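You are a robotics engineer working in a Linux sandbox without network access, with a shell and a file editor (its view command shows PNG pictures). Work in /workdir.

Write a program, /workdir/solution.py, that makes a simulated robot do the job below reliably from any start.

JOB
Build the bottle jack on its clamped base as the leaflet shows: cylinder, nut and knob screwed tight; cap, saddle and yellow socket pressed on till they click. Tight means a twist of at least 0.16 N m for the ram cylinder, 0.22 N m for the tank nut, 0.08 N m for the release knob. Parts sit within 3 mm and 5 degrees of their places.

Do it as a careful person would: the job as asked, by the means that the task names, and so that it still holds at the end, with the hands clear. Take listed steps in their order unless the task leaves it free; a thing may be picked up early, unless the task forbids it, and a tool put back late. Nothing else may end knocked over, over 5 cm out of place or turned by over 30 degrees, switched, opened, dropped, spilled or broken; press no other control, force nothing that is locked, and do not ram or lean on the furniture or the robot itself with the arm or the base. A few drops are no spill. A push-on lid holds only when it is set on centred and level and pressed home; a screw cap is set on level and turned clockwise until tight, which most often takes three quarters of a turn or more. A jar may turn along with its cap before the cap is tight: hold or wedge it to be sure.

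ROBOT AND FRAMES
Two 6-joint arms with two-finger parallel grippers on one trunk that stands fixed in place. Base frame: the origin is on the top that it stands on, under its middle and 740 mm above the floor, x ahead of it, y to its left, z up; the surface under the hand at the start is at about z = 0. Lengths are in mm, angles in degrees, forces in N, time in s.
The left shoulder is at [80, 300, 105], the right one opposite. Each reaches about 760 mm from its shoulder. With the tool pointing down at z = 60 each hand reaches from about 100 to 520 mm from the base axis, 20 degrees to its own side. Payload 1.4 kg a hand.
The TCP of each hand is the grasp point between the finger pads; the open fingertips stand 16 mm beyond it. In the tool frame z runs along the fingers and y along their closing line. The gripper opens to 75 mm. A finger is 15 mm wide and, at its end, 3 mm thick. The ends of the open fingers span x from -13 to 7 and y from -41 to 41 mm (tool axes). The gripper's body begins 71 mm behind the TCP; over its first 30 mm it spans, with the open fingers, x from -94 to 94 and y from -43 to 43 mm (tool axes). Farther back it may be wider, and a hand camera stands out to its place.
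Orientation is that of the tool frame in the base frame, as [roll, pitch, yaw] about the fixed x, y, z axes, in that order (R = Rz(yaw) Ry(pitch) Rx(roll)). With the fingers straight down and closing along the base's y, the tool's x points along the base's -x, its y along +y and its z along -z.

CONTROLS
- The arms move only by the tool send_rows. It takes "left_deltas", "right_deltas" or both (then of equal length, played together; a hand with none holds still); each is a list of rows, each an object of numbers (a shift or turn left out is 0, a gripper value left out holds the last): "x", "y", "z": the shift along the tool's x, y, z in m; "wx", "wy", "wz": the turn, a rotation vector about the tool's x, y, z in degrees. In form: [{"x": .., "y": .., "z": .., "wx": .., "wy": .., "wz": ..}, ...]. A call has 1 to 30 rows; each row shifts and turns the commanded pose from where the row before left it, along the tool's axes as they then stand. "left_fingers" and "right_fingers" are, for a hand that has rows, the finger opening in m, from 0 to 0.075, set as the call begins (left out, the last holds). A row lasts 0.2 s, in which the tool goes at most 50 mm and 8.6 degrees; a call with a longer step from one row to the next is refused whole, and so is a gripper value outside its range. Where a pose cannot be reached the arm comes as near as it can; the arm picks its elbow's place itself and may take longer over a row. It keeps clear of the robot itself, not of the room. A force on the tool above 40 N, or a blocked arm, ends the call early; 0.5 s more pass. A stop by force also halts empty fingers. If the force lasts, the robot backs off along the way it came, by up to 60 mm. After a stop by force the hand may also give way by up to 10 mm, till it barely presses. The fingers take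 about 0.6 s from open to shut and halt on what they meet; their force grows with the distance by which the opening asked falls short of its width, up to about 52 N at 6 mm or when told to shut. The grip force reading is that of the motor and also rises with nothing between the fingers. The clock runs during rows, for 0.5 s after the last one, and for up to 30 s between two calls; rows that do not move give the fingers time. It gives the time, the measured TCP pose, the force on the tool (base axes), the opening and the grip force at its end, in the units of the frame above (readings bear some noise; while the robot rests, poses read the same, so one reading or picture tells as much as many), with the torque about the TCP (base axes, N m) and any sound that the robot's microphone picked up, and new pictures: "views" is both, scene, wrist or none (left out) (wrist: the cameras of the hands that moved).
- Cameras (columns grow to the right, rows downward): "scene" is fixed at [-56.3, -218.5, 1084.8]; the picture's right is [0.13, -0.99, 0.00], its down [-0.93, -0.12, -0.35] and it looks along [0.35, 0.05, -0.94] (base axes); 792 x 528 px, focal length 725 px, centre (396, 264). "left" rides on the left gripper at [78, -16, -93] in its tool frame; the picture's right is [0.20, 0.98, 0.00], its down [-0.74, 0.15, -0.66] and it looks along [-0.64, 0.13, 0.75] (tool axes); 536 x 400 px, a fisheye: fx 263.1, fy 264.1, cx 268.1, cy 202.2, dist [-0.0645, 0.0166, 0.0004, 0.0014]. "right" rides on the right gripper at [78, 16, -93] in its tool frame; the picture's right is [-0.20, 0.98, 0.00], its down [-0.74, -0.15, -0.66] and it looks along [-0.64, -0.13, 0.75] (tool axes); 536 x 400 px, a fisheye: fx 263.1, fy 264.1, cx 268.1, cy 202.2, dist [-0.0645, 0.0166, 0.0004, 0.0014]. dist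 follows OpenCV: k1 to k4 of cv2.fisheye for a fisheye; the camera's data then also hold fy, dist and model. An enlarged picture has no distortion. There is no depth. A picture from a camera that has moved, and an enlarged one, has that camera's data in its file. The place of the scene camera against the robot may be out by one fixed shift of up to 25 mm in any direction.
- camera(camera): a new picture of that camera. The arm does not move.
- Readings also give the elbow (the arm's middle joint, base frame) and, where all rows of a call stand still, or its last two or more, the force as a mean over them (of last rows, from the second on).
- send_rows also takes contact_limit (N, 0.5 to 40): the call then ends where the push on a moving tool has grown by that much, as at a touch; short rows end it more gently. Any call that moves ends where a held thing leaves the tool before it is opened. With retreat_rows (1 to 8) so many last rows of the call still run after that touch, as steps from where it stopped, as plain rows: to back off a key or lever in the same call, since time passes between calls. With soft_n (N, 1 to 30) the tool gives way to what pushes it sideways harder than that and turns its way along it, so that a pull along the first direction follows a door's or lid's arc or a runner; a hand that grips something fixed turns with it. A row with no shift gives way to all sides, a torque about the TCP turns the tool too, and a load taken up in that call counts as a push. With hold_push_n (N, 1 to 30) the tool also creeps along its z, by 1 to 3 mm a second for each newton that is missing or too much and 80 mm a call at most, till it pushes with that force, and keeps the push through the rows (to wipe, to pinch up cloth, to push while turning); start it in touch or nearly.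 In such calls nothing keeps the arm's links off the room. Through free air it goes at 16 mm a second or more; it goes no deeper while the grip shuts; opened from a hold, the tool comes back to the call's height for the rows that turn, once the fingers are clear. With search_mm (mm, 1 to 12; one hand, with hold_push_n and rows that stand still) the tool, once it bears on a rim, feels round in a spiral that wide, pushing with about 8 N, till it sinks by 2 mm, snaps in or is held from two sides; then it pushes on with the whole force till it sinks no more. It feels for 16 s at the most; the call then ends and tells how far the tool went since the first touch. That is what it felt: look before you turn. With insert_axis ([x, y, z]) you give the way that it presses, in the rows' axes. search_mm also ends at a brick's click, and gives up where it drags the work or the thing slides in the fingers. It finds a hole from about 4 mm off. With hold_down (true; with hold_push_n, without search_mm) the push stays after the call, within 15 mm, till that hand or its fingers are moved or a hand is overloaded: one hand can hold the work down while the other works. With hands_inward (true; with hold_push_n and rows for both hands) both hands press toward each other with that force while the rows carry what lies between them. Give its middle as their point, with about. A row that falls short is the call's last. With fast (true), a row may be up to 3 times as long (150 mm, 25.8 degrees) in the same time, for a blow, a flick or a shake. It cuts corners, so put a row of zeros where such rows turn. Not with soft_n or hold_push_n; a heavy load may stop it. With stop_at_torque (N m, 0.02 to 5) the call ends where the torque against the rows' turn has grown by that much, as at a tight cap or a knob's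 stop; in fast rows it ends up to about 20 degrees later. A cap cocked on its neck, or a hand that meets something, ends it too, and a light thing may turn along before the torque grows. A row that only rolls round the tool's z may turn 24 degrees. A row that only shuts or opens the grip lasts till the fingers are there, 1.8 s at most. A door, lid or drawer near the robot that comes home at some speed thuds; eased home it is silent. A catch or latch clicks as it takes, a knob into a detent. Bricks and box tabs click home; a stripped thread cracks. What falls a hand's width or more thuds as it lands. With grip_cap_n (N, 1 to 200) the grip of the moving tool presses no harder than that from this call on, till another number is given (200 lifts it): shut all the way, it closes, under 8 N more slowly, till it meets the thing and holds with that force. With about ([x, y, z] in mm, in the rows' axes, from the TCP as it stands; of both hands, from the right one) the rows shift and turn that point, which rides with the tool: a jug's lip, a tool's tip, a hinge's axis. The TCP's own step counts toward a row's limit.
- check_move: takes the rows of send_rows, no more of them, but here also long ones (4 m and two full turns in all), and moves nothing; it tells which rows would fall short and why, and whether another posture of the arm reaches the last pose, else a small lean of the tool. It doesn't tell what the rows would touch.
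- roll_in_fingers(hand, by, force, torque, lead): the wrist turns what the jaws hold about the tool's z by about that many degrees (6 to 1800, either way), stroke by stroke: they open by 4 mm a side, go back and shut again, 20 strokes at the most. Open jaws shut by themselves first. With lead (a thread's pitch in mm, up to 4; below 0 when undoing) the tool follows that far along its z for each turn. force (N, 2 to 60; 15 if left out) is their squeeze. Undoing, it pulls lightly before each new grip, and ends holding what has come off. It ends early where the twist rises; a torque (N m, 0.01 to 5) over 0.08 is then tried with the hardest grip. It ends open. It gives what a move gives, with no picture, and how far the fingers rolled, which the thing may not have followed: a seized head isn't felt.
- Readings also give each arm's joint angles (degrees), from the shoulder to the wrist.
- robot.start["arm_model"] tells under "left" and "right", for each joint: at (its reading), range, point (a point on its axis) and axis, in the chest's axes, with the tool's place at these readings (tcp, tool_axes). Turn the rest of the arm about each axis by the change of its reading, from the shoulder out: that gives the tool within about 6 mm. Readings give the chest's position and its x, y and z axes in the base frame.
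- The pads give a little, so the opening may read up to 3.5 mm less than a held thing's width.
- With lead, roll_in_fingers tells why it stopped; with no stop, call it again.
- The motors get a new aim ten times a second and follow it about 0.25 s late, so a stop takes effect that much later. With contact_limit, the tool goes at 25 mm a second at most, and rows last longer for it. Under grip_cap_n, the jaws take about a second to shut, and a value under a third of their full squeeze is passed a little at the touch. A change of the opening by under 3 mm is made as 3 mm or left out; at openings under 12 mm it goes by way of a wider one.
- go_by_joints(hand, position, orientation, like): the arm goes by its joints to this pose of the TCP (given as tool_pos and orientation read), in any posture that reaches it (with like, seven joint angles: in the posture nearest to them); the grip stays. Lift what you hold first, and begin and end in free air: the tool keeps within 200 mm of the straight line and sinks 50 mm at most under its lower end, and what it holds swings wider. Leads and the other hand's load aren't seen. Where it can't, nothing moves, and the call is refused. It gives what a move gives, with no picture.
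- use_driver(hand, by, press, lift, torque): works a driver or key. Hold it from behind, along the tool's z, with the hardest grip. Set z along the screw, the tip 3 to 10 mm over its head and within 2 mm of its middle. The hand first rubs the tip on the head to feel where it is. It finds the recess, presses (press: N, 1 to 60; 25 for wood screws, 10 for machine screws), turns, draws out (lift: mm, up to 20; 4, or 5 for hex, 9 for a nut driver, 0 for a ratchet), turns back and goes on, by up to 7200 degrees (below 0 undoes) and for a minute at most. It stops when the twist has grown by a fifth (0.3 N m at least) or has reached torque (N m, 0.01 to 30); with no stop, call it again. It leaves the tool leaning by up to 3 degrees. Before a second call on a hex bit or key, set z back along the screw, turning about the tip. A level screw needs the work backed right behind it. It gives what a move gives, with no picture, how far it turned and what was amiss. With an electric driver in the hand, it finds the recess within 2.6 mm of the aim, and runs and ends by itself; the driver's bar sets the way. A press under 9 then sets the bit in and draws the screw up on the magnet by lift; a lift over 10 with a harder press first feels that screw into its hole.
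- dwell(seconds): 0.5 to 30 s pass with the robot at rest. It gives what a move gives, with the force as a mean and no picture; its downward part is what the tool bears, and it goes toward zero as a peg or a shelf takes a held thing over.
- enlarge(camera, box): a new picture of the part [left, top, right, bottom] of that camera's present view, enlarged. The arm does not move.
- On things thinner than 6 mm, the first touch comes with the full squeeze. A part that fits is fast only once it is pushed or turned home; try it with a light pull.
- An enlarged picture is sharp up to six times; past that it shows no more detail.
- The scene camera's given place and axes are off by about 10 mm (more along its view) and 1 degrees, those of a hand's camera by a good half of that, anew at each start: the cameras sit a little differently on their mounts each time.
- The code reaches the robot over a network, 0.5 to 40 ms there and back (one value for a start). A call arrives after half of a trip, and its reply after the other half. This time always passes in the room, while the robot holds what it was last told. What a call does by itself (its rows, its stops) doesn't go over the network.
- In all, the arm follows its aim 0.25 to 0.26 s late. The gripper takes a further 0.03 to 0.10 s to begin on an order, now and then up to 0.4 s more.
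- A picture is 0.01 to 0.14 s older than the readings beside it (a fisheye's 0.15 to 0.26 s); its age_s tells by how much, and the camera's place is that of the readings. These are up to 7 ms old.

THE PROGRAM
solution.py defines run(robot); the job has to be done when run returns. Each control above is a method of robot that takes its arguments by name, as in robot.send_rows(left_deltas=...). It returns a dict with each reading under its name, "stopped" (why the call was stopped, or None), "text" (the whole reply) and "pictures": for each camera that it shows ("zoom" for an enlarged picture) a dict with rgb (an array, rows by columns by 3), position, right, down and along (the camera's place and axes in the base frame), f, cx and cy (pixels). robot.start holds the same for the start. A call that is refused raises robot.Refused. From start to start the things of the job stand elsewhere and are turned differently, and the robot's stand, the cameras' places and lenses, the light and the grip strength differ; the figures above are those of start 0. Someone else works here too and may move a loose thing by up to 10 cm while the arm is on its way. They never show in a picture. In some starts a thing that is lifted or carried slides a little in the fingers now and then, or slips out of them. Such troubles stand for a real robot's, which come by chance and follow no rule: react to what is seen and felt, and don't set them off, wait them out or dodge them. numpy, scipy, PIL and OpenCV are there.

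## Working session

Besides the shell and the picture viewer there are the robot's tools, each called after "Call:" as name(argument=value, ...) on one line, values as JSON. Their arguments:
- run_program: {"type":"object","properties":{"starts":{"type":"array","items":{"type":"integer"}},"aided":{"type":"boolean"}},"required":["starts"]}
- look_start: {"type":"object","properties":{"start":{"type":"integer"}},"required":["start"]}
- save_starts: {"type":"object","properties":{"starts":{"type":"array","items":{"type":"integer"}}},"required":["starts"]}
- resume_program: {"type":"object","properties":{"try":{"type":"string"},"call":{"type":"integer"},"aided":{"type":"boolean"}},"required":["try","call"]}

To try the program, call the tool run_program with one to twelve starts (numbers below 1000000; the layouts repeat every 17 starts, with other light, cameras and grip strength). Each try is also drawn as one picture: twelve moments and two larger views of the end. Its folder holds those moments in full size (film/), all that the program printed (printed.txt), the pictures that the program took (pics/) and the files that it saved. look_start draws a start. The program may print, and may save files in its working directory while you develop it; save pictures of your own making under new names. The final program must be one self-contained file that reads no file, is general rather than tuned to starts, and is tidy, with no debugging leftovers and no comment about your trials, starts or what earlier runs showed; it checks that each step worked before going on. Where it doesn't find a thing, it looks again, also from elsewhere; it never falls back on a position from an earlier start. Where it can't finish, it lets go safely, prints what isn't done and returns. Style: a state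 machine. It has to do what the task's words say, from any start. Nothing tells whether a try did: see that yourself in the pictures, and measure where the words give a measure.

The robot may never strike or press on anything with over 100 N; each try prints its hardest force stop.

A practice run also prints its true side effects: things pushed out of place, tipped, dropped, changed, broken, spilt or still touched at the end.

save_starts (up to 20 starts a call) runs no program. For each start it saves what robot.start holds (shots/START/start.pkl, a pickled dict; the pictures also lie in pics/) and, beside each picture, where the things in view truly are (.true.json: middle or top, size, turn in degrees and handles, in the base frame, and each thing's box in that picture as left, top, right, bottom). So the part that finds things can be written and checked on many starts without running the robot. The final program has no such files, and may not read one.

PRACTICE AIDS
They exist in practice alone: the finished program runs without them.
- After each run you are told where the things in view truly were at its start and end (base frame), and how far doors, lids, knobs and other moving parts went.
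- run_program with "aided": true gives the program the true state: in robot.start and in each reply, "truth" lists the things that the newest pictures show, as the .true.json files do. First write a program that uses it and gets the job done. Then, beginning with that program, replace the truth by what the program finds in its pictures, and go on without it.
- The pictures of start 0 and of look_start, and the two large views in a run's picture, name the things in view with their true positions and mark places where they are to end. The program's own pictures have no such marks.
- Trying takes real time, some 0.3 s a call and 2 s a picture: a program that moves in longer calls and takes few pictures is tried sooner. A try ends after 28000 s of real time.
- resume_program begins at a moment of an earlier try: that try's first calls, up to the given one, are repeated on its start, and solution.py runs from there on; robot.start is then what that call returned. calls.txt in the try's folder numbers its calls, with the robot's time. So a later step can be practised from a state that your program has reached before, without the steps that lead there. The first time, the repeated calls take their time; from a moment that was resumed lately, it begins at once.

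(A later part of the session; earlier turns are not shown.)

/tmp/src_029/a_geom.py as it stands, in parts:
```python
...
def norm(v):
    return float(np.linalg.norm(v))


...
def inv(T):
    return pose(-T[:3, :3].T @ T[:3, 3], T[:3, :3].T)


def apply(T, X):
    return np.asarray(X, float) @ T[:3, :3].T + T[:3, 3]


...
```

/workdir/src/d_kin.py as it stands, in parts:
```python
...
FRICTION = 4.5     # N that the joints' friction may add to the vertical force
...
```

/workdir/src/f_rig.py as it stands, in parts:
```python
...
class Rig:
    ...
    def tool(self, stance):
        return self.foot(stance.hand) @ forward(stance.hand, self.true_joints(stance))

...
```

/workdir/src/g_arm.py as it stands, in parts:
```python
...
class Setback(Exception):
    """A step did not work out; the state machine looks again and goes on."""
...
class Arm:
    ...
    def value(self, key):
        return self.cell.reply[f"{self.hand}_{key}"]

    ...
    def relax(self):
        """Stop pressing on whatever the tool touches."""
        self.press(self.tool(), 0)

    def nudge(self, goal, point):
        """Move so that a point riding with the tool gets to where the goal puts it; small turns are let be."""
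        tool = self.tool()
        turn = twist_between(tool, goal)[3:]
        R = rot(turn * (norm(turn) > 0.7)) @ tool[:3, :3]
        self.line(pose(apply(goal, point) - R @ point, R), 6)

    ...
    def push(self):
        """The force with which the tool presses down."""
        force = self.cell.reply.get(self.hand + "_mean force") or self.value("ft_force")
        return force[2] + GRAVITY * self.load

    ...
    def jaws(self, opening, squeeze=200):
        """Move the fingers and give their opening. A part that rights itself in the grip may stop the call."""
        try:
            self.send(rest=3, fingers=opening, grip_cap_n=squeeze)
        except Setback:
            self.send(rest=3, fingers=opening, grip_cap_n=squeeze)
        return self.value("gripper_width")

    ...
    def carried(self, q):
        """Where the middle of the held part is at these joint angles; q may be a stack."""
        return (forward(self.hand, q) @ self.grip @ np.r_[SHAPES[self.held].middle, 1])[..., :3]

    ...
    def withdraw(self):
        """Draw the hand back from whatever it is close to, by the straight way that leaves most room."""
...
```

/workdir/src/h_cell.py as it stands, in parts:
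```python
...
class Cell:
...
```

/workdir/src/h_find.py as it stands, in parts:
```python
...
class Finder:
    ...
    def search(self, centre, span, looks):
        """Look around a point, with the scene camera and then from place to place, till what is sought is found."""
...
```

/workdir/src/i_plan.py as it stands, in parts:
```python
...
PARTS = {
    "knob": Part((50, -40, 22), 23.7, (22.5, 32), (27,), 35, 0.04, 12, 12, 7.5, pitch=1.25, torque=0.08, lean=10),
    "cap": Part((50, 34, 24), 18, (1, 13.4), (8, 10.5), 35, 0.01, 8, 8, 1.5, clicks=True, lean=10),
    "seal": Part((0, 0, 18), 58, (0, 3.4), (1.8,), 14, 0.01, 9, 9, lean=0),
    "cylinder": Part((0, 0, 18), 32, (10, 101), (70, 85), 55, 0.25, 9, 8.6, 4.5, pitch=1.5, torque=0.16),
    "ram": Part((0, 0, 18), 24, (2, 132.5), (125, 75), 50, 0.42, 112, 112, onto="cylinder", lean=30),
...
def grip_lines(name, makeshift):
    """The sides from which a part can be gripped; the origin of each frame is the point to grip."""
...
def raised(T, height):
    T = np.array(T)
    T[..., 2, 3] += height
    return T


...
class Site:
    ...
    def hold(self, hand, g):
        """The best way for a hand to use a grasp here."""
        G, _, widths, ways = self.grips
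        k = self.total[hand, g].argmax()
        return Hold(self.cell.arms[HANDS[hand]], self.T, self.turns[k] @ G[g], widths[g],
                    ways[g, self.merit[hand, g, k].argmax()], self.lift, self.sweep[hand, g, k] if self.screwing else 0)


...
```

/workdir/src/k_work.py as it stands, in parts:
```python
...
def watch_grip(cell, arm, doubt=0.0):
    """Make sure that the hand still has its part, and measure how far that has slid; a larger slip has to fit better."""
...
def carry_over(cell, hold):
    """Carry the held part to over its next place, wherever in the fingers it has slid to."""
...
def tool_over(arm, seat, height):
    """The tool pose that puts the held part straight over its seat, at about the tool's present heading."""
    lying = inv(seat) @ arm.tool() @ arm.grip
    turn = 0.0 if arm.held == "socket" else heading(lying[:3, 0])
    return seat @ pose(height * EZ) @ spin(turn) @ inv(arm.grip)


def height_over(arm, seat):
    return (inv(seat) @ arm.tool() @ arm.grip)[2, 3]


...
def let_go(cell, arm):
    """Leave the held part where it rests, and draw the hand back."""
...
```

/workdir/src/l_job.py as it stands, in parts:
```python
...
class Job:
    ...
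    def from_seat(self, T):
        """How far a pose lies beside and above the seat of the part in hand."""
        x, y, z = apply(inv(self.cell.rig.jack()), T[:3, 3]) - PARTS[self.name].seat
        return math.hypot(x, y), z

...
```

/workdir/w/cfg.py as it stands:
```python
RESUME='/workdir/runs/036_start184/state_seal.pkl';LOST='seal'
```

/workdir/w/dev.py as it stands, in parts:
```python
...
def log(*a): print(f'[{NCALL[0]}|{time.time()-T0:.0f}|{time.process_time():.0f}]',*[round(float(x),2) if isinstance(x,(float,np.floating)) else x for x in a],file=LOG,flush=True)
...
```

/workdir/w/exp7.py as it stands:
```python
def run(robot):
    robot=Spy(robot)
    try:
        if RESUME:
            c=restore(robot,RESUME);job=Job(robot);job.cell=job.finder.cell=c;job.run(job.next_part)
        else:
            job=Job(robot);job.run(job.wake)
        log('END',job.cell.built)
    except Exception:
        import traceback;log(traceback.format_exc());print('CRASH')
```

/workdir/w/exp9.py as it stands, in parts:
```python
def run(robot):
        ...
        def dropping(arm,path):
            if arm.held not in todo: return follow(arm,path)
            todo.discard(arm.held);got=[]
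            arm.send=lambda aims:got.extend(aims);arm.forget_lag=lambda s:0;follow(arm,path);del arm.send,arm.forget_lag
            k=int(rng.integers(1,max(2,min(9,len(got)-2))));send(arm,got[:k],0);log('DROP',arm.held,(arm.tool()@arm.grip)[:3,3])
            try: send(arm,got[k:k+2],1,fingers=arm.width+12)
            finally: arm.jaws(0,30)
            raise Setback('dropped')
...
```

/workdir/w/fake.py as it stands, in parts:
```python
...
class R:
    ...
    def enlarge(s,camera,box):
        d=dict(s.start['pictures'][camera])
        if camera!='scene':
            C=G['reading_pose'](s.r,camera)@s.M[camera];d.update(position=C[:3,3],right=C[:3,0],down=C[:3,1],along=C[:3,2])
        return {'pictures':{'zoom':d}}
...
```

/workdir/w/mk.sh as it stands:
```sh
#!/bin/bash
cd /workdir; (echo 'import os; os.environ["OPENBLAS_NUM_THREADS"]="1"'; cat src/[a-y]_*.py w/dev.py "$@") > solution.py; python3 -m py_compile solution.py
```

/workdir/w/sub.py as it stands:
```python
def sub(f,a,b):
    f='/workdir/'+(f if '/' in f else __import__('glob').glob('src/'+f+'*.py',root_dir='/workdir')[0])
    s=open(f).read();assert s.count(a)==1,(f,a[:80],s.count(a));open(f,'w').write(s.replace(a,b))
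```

```bash
cd /workdir && cat src/h_find.py
```

```text
# ---------------------------------------------------------------------------
# Finding things: by colour and silhouette first, then by their edges
# ---------------------------------------------------------------------------

def in_reach(points):
    points = np.atleast_2d(points)
    return (cdist(points[:, :2], [foot[:2] for foot in ARM_FOOT.values()]).min(1) < 760) & (points[:, 0] > -120)


def around(middle, radius):
    return middle + radius * unit(list(itertools.product((-1, 0, 1), repeat=3)))


def on_level(eye, toward, height):
    """Where the sight line from an eye toward a point comes down to a height."""
    return eye + (toward - eye) * (height - eye[2]) / min(toward[2] - eye[2], -1e-6)


def levelled(name, T, eye):
    """The nearest pose, along the sight line, in which a thing can rest on the table or on its holder."""
    ways = [laid(name, tilt, 0) for tilt in (0, *TILTS.get(name, ()))] + ([pose(HOLDERS[name][1])] if name in HOLDERS else [])
    U = min(ways, key=lambda U: angle_between(T[2, :3], U[2, :3]) + abs(T[2, 3] - U[2, 3]) / 100)
    return pose(on_level(eye, T[:3, 3], U[2, 3]), swing(T[:3, :3] @ U[2, :3], EZ) @ T[:3, :3])


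def is_level(name, T):
    off = twist_between(T, levelled(name, T, T[:3, 3] + FAR * EZ))
    return abs(off[2]) < 4 and norm(off[3:]) < 3


def differ(name, A, B):
    """Whether two poses of a thing can be told apart."""
    middle = SHAPES[name].middle
    turn = norm(twist_between(A, B)[3:]) if name == "socket" else angle_between(A[:3, 2], B[:3, 2])
    return norm(apply(A, middle) - apply(B, middle)) > 5 or 15 < turn < (165 if name in EITHER_WAY else 360)


def bore_shown(name, fit):
    """How clearly the fit of a cup-shaped part shows the bore in its foot, or none in its top."""
    if name not in BLIND_BORES:
        return 0.0
    picture, (radius, _, height), bore = fit.picture, fit.shape.high, BLIND_BORES[name]
    facing = unit(inv(fit.T)[:3, 3] - fit.shape.middle)[2]
    spokes = np.array([spin(angle)[:3, 0] for angle in range(0, 360, 8)])
    reach, rims = math.ceil((radius - bore) / 8 * fit.extent / fit.shape.radius), []
    for r in (bore, (bore + radius) / 2):
        X = apply(fit.T, r * spokes + height * (facing > 0) * EZ)
        normals = picture.edge_normals(X, np.cross(EZ, spokes) @ fit.T[:3, :3].T)
        rims.append(picture.edge_profiles(picture.project(X), normals, reach)[0].max(1).mean())
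    return (0.2 - rims[0] + rims[1]) * np.sign(facing) * ramp(abs(facing), 0.2, 0.55) * ramp(fit.score, 0.35, 0.55)


TABLE_GRID = np.array([(x, y, 10.0) for x in range(-100, 830, 40) for y in range(-1040, 1041, 40)])
TABLE_GRID = TABLE_GRID[in_reach(TABLE_GRID)]
JACK_FITTINGS = Shape(*jack_fittings())


class Finder:
    def __init__(self, cell):
        self.cell = cell
        self.empty_holders = collections.Counter()
        self.hints, self.last_seen, self.refuted = {}, {}, []

    def is_refuted(self, name, T):
        """Whether a closer look has already shown that a thing is not at this place."""
        return any(other == name and norm(apply(T, SHAPES[name].middle) - middle) < 20 for other, middle in self.refuted)

    def uncovered(self, picture, ignore=()):
        """The pixels that show neither the robot nor a known thing; the jack's fittings are never ignored."""
        uv = np.stack(np.meshgrid(*[np.arange(2, n, 4) for n in picture.size]), -1)
        X, view = FAR * picture.ray(uv).reshape(-1, 3), inv(self.cell.rig.jack()) @ self.cell.rig.camera(picture.stance)
        covered = self.cell.cover(picture, ignore)(X)
        if "jack" in ignore:
            covered |= JACK_FITTINGS.hides(apply(view, X), view[:3, 3], 1)
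        return cv2.resize(cv2.dilate(covered.reshape(uv.shape[:2]).astype(np.uint8), np.ones((3, 3))), tuple(picture.size)) == 0

    def seeds(self, picture, name, free):
        """The middles of patches on the table that have a thing's colour and about its size."""
        shape, eye = SHAPES[name], self.cell.rig.camera(picture.stance)
        mask, middles = (picture.colours[COLOURS[name]] > 0.5) & free, []
        for u, v, w, h, area in cv2.connectedComponentsWithStats(mask.astype(np.uint8))[2][1:]:
            if area < 16 or picture.colours["green"][max(v - 4, 0):v + h + 4, max(u - 4, 0):u + w + 4].mean() < 0.1:
                continue
            middle = on_level(eye[:3, 3], apply(eye, picture.ray((u + w / 2, v + h / 2))), shape.middle[2])
            extent = picture.f * shape.radius / max(apply(inv(eye), middle)[2], 30)
            if in_reach(middle)[0] and 0.4 < math.hypot(w, h) / extent < 5 and area > 0.07 * extent ** 2:
                middles.append(middle)
        return middles[:12]

    def perches(self, picture, name):
        """The middles of such patches where their sight lines come down on other things; the fullest first."""
        cell, shape, found = self.cell, SHAPES[name], []
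        eye, half = cell.rig.camera(picture.stance), max((shape.high - shape.low).min() / 2, 6)
        mask = (picture.colours[COLOURS[name]] > 0.5) & self.uncovered(picture, {name, *unlike(name)} - {"robot"})
        for u, v, w, h, area in cv2.connectedComponentsWithStats(mask.astype(np.uint8))[2][1:]:
            if area < 40:
                continue
            toward = apply(eye, picture.ray((u + w / 2, v + h / 2)))
            line = np.linspace(*(on_level(eye[:3, 3], toward, height) for height in (min(eye[2, 3], 200), half)), 90)
            middle = line[np.r_[self.gaps(name, line[:-1], cell.things) < half, True].argmax()]
            extent = picture.f * shape.radius / max(apply(inv(eye), middle)[2], 30)
            touching = self.gaps(name, middle[None], cell.things)[0] < shape.radius
            if touching and 0.7 < math.hypot(w, h) / extent < 3.2 and area > 0.12 * extent ** 2:
                found.append((area / extent ** 2, middle))
        return [middle for _, middle in sorted(found, key=lambda f: -f[0])]

    def gaps(self, name, points, others):
        """How far these points of a part lie from the nearest of some other things."""
        return np.min([SHAPES[other].distance(apply(inv(self.cell.things[other]), points), 80)
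                       for other in others if other != name], 0)

    def silhouettes(self, picture, name, middle, doubt):
        """The poses of a thing near a point, each with how well its silhouette fits; the best first."""
        cell, shape = self.cell, SHAPES[name]
        eye = cell.rig.camera(picture.stance)
        poses = [shifted(T, on_level(eye[:3, 3], middle, apply(T, shape.middle)[2]) * (1, 1, 0)) for T in rest_poses(name)]
        fit = cell.fit(picture, name, poses[0], resting(doubt, 0.2))
        return [(score, levelled(name, eye @ T, eye[:3, 3])) for score, T in fit.colour_starts([inv(eye) @ T for T in poses])]

    def examine(self, camera, name, middle, doubt):
        """An enlarged picture, and fits of the ways in which a thing may rest near a point; the best first."""
        cell, shape, fits = self.cell, SHAPES[name], []
        picture = cell.shoot(camera, around(middle, 1.1 * shape.radius + 2 * doubt))
        starts, tried, eye = self.silhouettes(picture, name, middle, doubt), [], cell.rig.camera(picture.stance)
        starts = [T for score, T in starts if score > max(starts[0][0] - 0.2, 0.25)]
        if starts[4:]:
            by_edges = cell.fit(picture, name, starts[0], resting(2, 0.2)).edge_starts([inv(eye) @ T for T in starts], 2)
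            starts[1:1] = [eye @ T for _, T in by_edges]
        for T in starts:
            if len(tried) < 5 and all(norm(twist_between(T, U)[3:]) > 20 for U in tried):
                tried.append(T)
                fits.append(cell.fit(picture, name, T, resting(2 + shape.radius / 15, 8)).search(count=1))
        if fits and name == "rack":
            fits.append(cell.fit(picture, name, cell.place(max(fits, key=Fit.merit)) @ spin(180), resting(2, 2)).refine())
        fits.sort(key=lambda fit: -fit.merit() - 0.06 * (cell.place(fit)[2, 2] > 0.9))
        for fit in fits[:1]:  # dev
            log("examine", camera, name, cell.place(fit)[:3, 3], [(round(f.score, 2), round(f.fill, 2), round(f.share, 2), round(angle_between(cell.place(f)[:3, 2], EZ))) for f in fits])  # dev
            keep(picture, name + "_x", fit)  # dev
        return picture, fits

    @staticmethod
    def convincing(name, fit):
        needed = {"jack": 1.0, "ram": 0.95, "plunger": 0.95, "cylinder": 1.0}.get(name, 1.15)
        sharp = fit.good() if name in (*PARTS, "jack") else fit.score > 0.54
        return sharp and fit.share > (0.8 if name in PARTS else 0.5) and fit.score + fit.fill > needed

    def scan(self, picture, names):
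        """Put on record those of these things that a picture shows."""
        cell, free = self.cell, self.uncovered(picture)
        for name in names:
            if name == "leaflet":
                self.find_leaflet(picture, free)
            elif not self.find_on_holder(picture, name) and (name not in HOLDERS or self.empty_holders[name] > 1):
                self.find_on_table(picture, name, free)
            if name in cell.things:
                log("found", name, cell.things[name][:3, 3], heading(cell.things[name][:3, 0]))  # dev
                free = self.uncovered(picture)

    def find_leaflet(self, picture, free):
        """Try the leaflet's rim at every place between jack and wall; no table may show within it."""
        cell, shape, jack, options = self.cell, SHAPES["leaflet"], self.cell.rig.jack(), []
        view, rim = inv(cell.rig.camera(picture.stance)) @ jack, shape.rows[::7]
        places = np.array([(x, y, 0) for x in range(-520, 521, 8) for y in range(140, 340, 8)])
        shrink = int(np.clip(6 * picture.f / norm(apply(view, (0, 240, 130))), 2, 8))
        maps, table = picture.direction_maps(shrink), picture.colours["green"] * free
        for turn in range(-15, 16, 3):
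            X, inner = (apply(view, apply(spin(turn), points) + places[:, None])
                        for points in (rim[:, :3], 0.9 * rim[:, :3] + 0.1 * rim[:, :3].mean(0)))
            seen = picture.contains(picture.project(X), 9)
            uv, within = (np.clip(picture.project(Y), 0, picture.size - 10).astype(int) for Y in (X, inner))
            seen &= free[uv[..., 1], uv[..., 0]]
            support = maps[picture.map_cells(uv, picture.edge_normals(X, rim[:, 3:6] @ (view @ spin(turn))[:3, :3].T), shrink)]
            scores = (seen * (support - 0.04 - 0.5 * table[within[..., 1], within[..., 0]])).mean(1)
            options.append((scores.max(), jack @ pose(places[scores.argmax()]) @ spin(turn)))
        fits = [cell.fit(picture, "leaflet", T, resting(8, 2)).refine((8, 6, 4, 2.5, 1.5, 1))
                for _, T in sorted(options, key=lambda option: -option[0])[:4]]
        best = max(fits, key=lambda fit: fit.score * fit.share)
        log("leaflet", best.score, best.share, max(o[0] for o in options), cell.place(best)[:3, 3])  # dev
        keep(picture, "leaflet", best)  # dev
        if best.score > 0.6 and best.share > (0.18 if best.score > 0.85 else 0.5):
            T = cell.place(best)
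            cell.things["leaflet"] = pose(on_level(cell.eye(picture.camera), T[:3, 3], 0)) @ spin(heading(T[:3, 0]))

    def find_on_holder(self, picture, name):
        """Look for a part on its holder; the rack looks much the same from either end, so both are tried."""
        cell, (holder, place) = self.cell, HOLDERS.get(name, (None, None))
        if holder not in cell.things:
            return False
        for turn in (0, 180) if name == "plunger" else (0,):
            T = cell.things[holder] @ spin(turn) @ pose(place)
            fit = cell.fit(picture, name, T, resting(3))
            fit.samples(fit.guess)
            if fit.share < 0.5 or self.is_refuted(name, T):
                continue
            seen = cell.sight(picture.camera, name, T, resting(3))
            if seen is not None:
                cell.things[holder] = cell.things[holder] @ spin(turn)
                cell.things[name] = pose(on_level(cell.eye(picture.camera), seen[:3, 3], T[2, 3]), T[:3, :3])
                return True
            self.empty_holders[name] += turn == 0
        return False

    def find_on_table(self, picture, name, free):
        cell, shape = self.cell, SHAPES[name]
        options = [self.silhouettes(picture, name, seed, shape.radius / 3)[0] for seed in self.seeds(picture, name, free)]
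        options = [(score, T) for score, T in options if not self.is_refuted(name, T)]
        least = 0.4 if COLOURS[name] == "steel" else 0.5
        for score, T in sorted(options, key=lambda option: -option[0])[:2]:
            if score < least:
                break
            _, fits = self.examine(picture.camera, name, apply(T, shape.middle), 2 + shape.radius / 10)
            if not fits or not in_reach(cell.place(fits[0])[:3, 3])[0]:
                continue
            T, worth = levelled(name, cell.place(fits[0]), cell.eye(picture.camera)), fits[0].score + fits[0].fill
            if not self.convincing(name, fits[0]):
                if worth > self.hints.get(name, [0.78])[0] and name in PARTS:
                    self.hints[name] = worth, T
            else:
                cell.things[name] = T
                if name == "jack":
                    cell.rig.x[:3] = cell.rig.mean[:3] = T[0, 3], T[1, 3], heading(T[:3, 0])
                    cell.learn_from(fits[0])
                return True
        return False

    def find_perched(self, picture, name):
        """Take a close look wherever a lost part may lie on or against another thing."""
        for middle in self.perches(picture, name)[:2]:
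            if name not in self.cell.things and not self.is_refuted(name, pose(middle - SHAPES[name].middle)):
                log("perch", name, middle)  # dev
                self.cell.things[name] = pose(middle - SHAPES[name].middle)
                self.locate(name, 0.65)

    def sought(self):
        """What to look for; nothing else can be placed before the jack."""
        return self.cell.missing() if "jack" in self.cell.things else ["jack"]

    def search(self, centre, span, looks):
        """Look around a point, with the scene camera and then from place to place, till what is sought is found."""
        cell, eyes, self.hints = self.cell, [], {}
        wanted = 1 / (1 + (np.linalg.norm(TABLE_GRID - centre, axis=1) / span) ** 4)
        for k in range(looks):
            for shape, T, _ in cell.obstacles().values():
                if shape in (SHAPES["leaflet"], WALL):
                    wanted *= ~shape.hides(apply(inv(T), TABLE_GRID), apply(inv(T), 100 * EZ), 25)
            target = TABLE_GRID[((cdist(TABLE_GRID, TABLE_GRID) < 170) @ wanted * np.sqrt(wanted)).argmax()]
            if k == 0:
                picture = cell.shoot("scene", around(centre, 1.8 * span) * (1, 1, 0.25))
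            else:
                camera = cell.look_at(target, (380, 470, 560), (12, 30, 45), shun=eyes[-3:])
                picture = cell.shoot(camera, None if camera in HANDS else around(target, 220))
                eyes.append(cell.eye(camera))
            keep_wide(cell, picture)  # dev
            self.recheck(picture)
            names = self.sought()
            self.empty_holders.update(names * (k > 3))
            self.scan(picture, names)
            X = apply(inv(cell.rig.camera(picture.stance)), TABLE_GRID)
            seen = picture.contains(picture.project(X), 25) & ~cell.cover(picture)(X)
            wanted *= 1 - 0.9 * seen * ramp(picture.f / np.maximum(X[:, 2], 1), 0.3, 0.6)
            wanted *= 1 - 0.5 * (k > 0) * (np.linalg.norm(TABLE_GRID - target, axis=1) < 170)
            for name in [name for name in self.hints if name not in cell.things and k > 1]:
                cell.things[name] = self.hints.pop(name)[1]
                self.locate(name)
            for name in [name for name in names if name in PARTS and name in self.last_seen and k > 0]:
                self.find_perched(picture, name)
            if all(name in cell.things for name in names):
                return True
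        return False

    def strike(self, name):
        """Take a thing off the record, so that it is sought anew."""
        if name in self.cell.things:
            self.last_seen[name] = self.cell.things.pop(name)

    def recheck(self, picture):
        """Strike the loose things that a picture shows to be gone."""
        cell = self.cell
        for name in [name for name in cell.things if name not in ("jack", "leaflet", *HOLDERS, *cell.built)]:
            fit = cell.fit(picture, name, cell.things[name], resting(5))
            fit.samples(fit.guess)
            if fit.share > 0.9 and fit.extent > 6 and fit.in_sight() > 0.9 and fit.colour_starts([fit.guess])[0][0] < 0.2:
                log("gone", name)  # dev
                for gone in [name] + [part for part in HOLDERS if HOLDERS[part][0] == name and part not in cell.built]:
                    self.strike(gone)

    def judge(self, name, T, pictures):
        """How well a pose explains several pictures, and that pose refined on them."""
        cell, merits = self.cell, []
        level = is_level(name, T)
        for k, picture in enumerate(pictures * (1 if level else 2)):
            turn = 12 if k < len(pictures) else 3
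            fit = cell.fit(picture, name, T, resting(2.5, 5) if level else spreads(2, 2, 2, turn, turn, turn)).search(count=1)
            merits.append(fit.merit() + 0.3 * bore_shown(name, fit) if fit.share > 0.15 else 0.5)
            if fit.good() or not level:
                T = levelled(name, cell.place(fit), cell.rig.camera(picture.stance)[:3, 3]) if level else cell.place(fit)
        handicap = 0.0 if level and T[2, 2] > 0.99 else 0.05 if level else 0.1
        in_holder = handicap == 0 and T[2, 3] > 3
        points = apply(T, SHAPES[name].rows[:, :3])
        sunken = ramp(min(points[:, 2].min(), 1.5 * self.gaps(name, points, ["jack"]).min()), -4, -12)
        return np.mean(merits[-len(pictures):]) - handicap + 0.1 * in_holder - 0.3 * sunken, T

    def leaning_poses(self, name, pictures, middles):
        """Poses of any tilt that fit a thing's silhouettes, at the point where its sight lines meet."""
        cell, shape = self.cell, SHAPES[name]
        eyes = [cell.rig.camera(picture.stance) for picture in pictures]
        across = [np.eye(3) - np.outer(*[unit(middle - eye[:3, 3])] * 2) * 0.999 for eye, middle in zip(eyes, middles)]
        middle = np.linalg.solve(sum(across), sum(A @ m for A, m in zip(across, middles)))
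        turns = [rot(EZ * turn) @ rot(EY * tilt) @ rot(EZ * roll) for tilt in range(0, 91 if name in EITHER_WAY else 181, 18)
                 for turn in np.linspace(0, 360, 1 + int(19 * math.sin(math.radians(tilt))), endpoint=False)
                 for roll in {"socket": range(0, 360, 30), "nut": (0, 20, 40)}.get(name, (0,))]
        poses = [pose(middle - R @ shape.heart, R) for R in turns]
        scores = np.zeros(len(poses))
        for picture, eye in zip(pictures, eyes):
            fit = cell.fit(picture, name, poses[0], resting(1))
            scores += [sum(score for score, _ in fit.colour_starts([U]) + 2 * fit.edge_starts([U], 1)) for U in inv(eye) @ poses]
        return [poses[k] for k in np.argsort(-scores)[:10]]

    def locate(self, name, least=0.55):
        """Settle a thing's pose on close views from different sides; False if it is not there."""
        cell, shape = self.cell, SHAPES[name]
        ranked, pictures, middles, eyes = [(0, cell.things[name])], [], [], []
        for k in range(4):
            middle = apply(ranked[0][1], shape.middle)
            camera = cell.look_at(middle, np.array([170, 230, 300, 400]) + shape.radius, (32, 45, 57), name, eyes)
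            if camera == "scene" and any(picture.camera == camera for picture in pictures):
                break
            picture, fits = self.examine(camera, name, middle, 13)
            by_edges = cell.fit(picture, name, ranked[0][1], resting(10))
            if name in HOLDERS and by_edges.search().score > 0.6:
                fits.append(by_edges)
            pictures.append(picture)
            eyes.append(cell.eye(camera))
            spots = [apply(cell.place(fit), shape.heart) for fit in fits[:1]]
            if not any(fit.good() for fit in fits):
                spots = self.perches(picture, name) + spots
            middles.append(spots[0] if spots else middle)
            poses = [T for _, T in ranked[:5]] + [cell.place(fit) for fit in fits]
            ranked = sorted((self.judge(name, T, pictures) for T in poses), key=lambda r: -r[0])
            if k > 0 and spots and ranked[0][0] < (0.75 if name in HOLDERS else 1.0):
                ranked += [self.judge(name, T, pictures) for T in self.leaning_poses(name, pictures[-2:], middles[-2:])]
                ranked.sort(key=lambda r: -r[0])
            ranked = [r for i, r in enumerate(ranked) if all(differ(name, r[1], T) for _, T in ranked[:i])]
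            log("locate", name, camera, [(round(float(m), 2), T[:3, 3].round().tolist(), round(angle_between(T[:3, 2], EZ))) for m, T in ranked[:4]])  # dev
            keep(picture, name + "_loc", cell.fit(picture, name, ranked[0][1], resting(1)))  # dev
            lead = ranked[0][0] - (ranked[1][0] if ranked[1:] else 0)
            if k > 0 and (ranked[0][0] < 0.35 or ranked[0][0] > 0.6 and lead > 0.045):
                break
        self.strike(name)
        if ranked[0][0] > least:
            cell.things[name] = ranked[0][1]
        else:
            self.refuted.append((name, apply(self.last_seen[name], shape.middle)))
            self.empty_holders[name] += 2
        return name in cell.things
```

```bash
cd /workdir/w && python3 - <<'EOF'
from sub import sub
# crash guard
sub('h_cell','''    def call(self, control, **arguments):
        try:
            self.reply = getattr(self.robot, control)(**arguments)
        except self.robot.Refused as why:
            raise Setback(f"the robot refused a move ({why})") from None
        for arm''','''    def ask(self, control, **arguments):
        try:
            return getattr(self.robot, control)(**arguments)
        except self.robot.Refused as why:
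            raise Setback(f"the robot refused {control} ({why})") from None

    def call(self, control, **arguments):
        """Use a control that gives readings, and take note of them."""
        self.reply = self.ask(control, **arguments)
        for arm''')
sub('h_cell','self.robot.enlarge(camera=camera, box=[int(v) for v in frame])','self.ask("enlarge", camera=camera, box=[int(v) for v in frame])')
sub('g_arm','self.cell.robot.check_move(**{','self.cell.ask("check_move", **{')
sub('l_job','''    """Report a setback and go on."""
    try:
        yield
    except Setback as why:''','''    """Report whatever goes wrong, and go on."""
    try:
        yield
    except Exception as why:''')
sub('l_job','''            except (Setback, np.linalg.LinAlgError) as why:
                print(f"{state.__name__}: {why}")
''','''            except Exception as why:
                print(f"{state.__name__}: {why}")
                isinstance(why, Setback) or log("BUG", __import__("traceback").format_exc())  # dev
''')
sub('l_job','''        if last is not None and self.from_seat(last)[0] < 40:
            return self.check''','''        if last is not None and self.from_seat(last)[0] < 40:
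            self.legs = []
            return self.check''')
sub('l_job','''                arm.withdraw()
        last =''','''                arm.withdraw()
            if arm.value("gripper_width") < 20:
                arm.jaws(40)
        last =''')
# purchase
sub('i_plan','''@functools.lru_cache(maxsize=None)
def grasps(''','''def pad_overlap(G, contact):
    """The length over which the pads bear on a line of contact, with the tool at G in the part's frame."""
    x, _, z = apply(inv(G), contact).T
    return norm(contact[-1] - contact[0]) * np.mean((z < 16) & (z > -14) & (x < 6) & (x > 0.886 * z - 20))


@functools.lru_cache(maxsize=None)
def grasps(''')
sub('i_plan','''            x, _, z = apply(inv(G), contact).T
            pad = length * np.mean((z < 16) & (z > -14) & (x < 6) & (x > 0.886 * z - 20))
''','''            pad = pad_overlap(G, contact)
''')
sub('k_work','''def lift(cell, arm, height):
    """Take over the held part's weight and draw it straight up; farther, if it has slid down meanwhile."""
    name, goal = arm.held, arm.carried(arm.q)[2] + height
    arm.load = PARTS[name].mass
''','''def purchase(arm):
    """How many mm of the held part's length lie between the pads; 0 where it is held by its ends."""
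    line = grip_lines(arm.held, False)[0]
    return pad_overlap(inv(arm.grip), line.contact) * (arm.width == line.width)


def lift(cell, arm, height):
    """Take over the held part's weight and draw it straight up; farther, if it has slid down meanwhile.

    If it has slid to the very fingertips, it is put back.
    """
    name, goal = arm.held, arm.carried(arm.q)[2] + height
    arm.load, home, least = PARTS[name].mass, arm.tool() @ arm.grip, min(5, purchase(arm) - 6)
''')
sub('k_work','''        watch_grip(cell, arm, 1.5)
        height =''','''        watch_grip(cell, arm, 1.5)
        log("purchase", purchase(arm), least)  # dev
        if purchase(arm) < least:
            put_down(cell, arm, home)
            raise Setback(f"the {name} has slid to the fingertips")
        height =''')
sub('k_work','''def set_down(cell, hold):
    """Carry the held part to a free place on the table and leave it there."""
    arm = hold.arm
    carry_over(cell, hold)
    for height in (12, 7, 4, *np.arange(2.5, -12, -1.5)):
        arm.nudge(raised(tool_over(arm, hold.part, 0), height), arm.grip[:3, 3])
        if arm.push() > (4 if height < 5 else 2 * FRICTION):
            break
    let_go(cell, arm)
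''','''def put_down(cell, arm, place):
    """Lower the held part to a place right under it and leave it there."""
    start = (arm.tool() - tool_over(arm, place, 0))[2, 3]
    for height in [height for height in (12, 7, 4, *np.arange(2.5, -12, -1.5)) if height < max(start, 5)]:
        arm.nudge(raised(tool_over(arm, place, 0), height), arm.grip[:3, 3])
        if arm.push() > (4 if height < 5 else 2 * FRICTION):
            break
    let_go(cell, arm)


def set_down(cell, hold):
    carry_over(cell, hold)
    put_down(cell, hold.arm, hold.part)
''')
sub('k_work','''        if cell.clicked:
            return
    arm.relax()''','''        if cell.clicked:
            return
        if height_over(arm, seat) < -7:
            break
    arm.relax()''')
EOF
grep -n "held ram" ../runs/036_start182/log.txt | head; grep -n "PLAN ram" ../runs/036_start182/log.txt | head -3;  grep -h "snap" ../runs/03[4-6]_start*/log.txt | awk '{print}' | sed 's/.*\] *> //' | python3 -c "
import sys,re
for l in sys.stdin:
    m=re.search(r'\[ *([-\d.]+) +([-\d.]+) +([-\d.]+) *\] tilt',l)
    x,y,z=map(float,m.groups())
    n,s=('cap',24) if z<50 else ('socket',74) if z<100 else ('saddle',152)
    f=re.search(r'F \[ *([-\d.]+) +([-\d.]+) +([-\d.]+)',l).group(3)
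    print(n,round(z-s,1),f)
" | sort -k1,1 -k2,2n | awk '{a[$1]=a[$1]" "$2"/"$3} END{for(k in a) print k,a[k]}'
```

```text
814:[675|1050|73] held ram 0.39 0.05 0.91 [ 0.48  2.18  1.77  1.06 -0.02 -0.01] 0.35
816:[676|1051|73] held ram 0.39 0.05 0.91 [ 0.48  2.18  1.8   1.08 -0.04 -0.01] 0.35
818:[677|1053|74] held ram 0.52 0.17 0.71 [  7.17  14.43 -19.17   6.69  -3.13   0.17] 0.42
824:[680|1057|74] held ram 0.56 0.23 0.97 [-1.71 -3.36 -0.64 -1.29  0.68 -0.35] 0.41
828:[681|1059|74] held ram 0.57 0.23 0.97 [-1.72 -3.39 -0.61 -1.32  0.67 -0.31] 0.41
793:[656|1027|72] PLAN ram -1.62 [('right', 30, np.float64(132.0), [314.0, -62.0, 18.0], 0, 0)] False
socket  -4.8/13.4 -3.8/10.8 -3.7/13.1 -3.5/11.7 -3.4/11.4 -3.3/10.5 -3.2/9.7 -3.1/11.4 -3.1/11.5 -2.9/10.2 -2.9/10.8 -2.9/12.7 -2.6/9.3 -2.5/11.1 -2.3/11.7 -2.2/14.2 -2.1/10.7 -2.1/11.9 -2.0/11.8 -1.9/11.6 -1.8/12. -1.7/11.6 -1.6/11.1 -1.5/12.2 -1.4/10.8 -1.4/11.4 -1.3/11.4 -1.2/12.6 -0.9/10.5 -0.8/10.2 -0.5/11.3 -0.3/1.9
cap  -3.1/8.6 -2.9/9.6 -2.8/9.4 -2.7/8.9 -2.5/9.7 -2.4/7. -2.3/8.4 -2.2/11.9 -2.1/8.9 -2.0/10.1 -2.0/12.1 -1.9/10.6 -1.9/8.6 -1.9/9.3 -1.8/11.8 -1.8/9.4 -1.7/8.6 -1.7/9.3 -1.6/10. -1.6/10.1 -1.6/9.2 -1.6/9.7 -1.2/11.1 -1.2/9. -1.0/10.1 -0.7/8.4 -0.6/10. -0.5/9.4 -0.4/10. -0.3/11.9 -0.3/7. -0.2/8.5 -0.1/10.4 -0.1/8.2 -0.1/8.2
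saddle  -6.4/16.8 -5.6/15.8 -4.7/13.8 -4.5/13.8 -4.0/15.8 -3.8/15.4 -3.8/17.5 -3.7/16.2 -3.6/15.8 -3.6/16.4 -3.4/14.9 -3.4/15.9 -3.3/15. -3.3/16.4 -3.1/16.7 -2.9/14.1 -2.9/17. -2.8/16.8 -2.6/15.7 -2.5/16.1 -2.5/16.6 -2.4/13.6 -2.2/16.1 -2.0/16.1 -1.8/17. -1.7/15.7 -1.7/15.8 -1.5/14.7 -1.4/14.4 -1.4/16. -1.3/16.4 -1.2/15.5 -1.0/14.7
```

```bash
cd /workdir/w && python3 - <<'EOF'
from sub import sub
sub('k_work','height_over(arm, seat) < -7:','height_over(arm, seat) < -10:')
s=open('exp9.py').read()
s=s.replace("k=int(rng.integers(1,max(2,min(9,len(got)-2))));","k=max(1,len(got)-int(rng.integers(2,6))) if LATE else int(rng.integers(1,max(2,min(9,len(got)-2))));")
open('exp9.py','w').write(s)
EOF
cd /workdir; echo "RESUME=None" > w/cfg.py; w/mk.sh w/cfg.py w/exp7.py; cat w/sum
```

```text
#!/bin/bash
for d in /workdir/runs/$1*; do echo "== $(basename $d) $(tail -1 $d/log.txt | cut -c1-24)"; /workdir/w/lg $(basename $d)/ | sed 's/np.float64//g; s/np.int64//g' | grep -E "${2:-SETBACK|gone|Error|CHECK}" | cut -c1-${3:-150}; done
```

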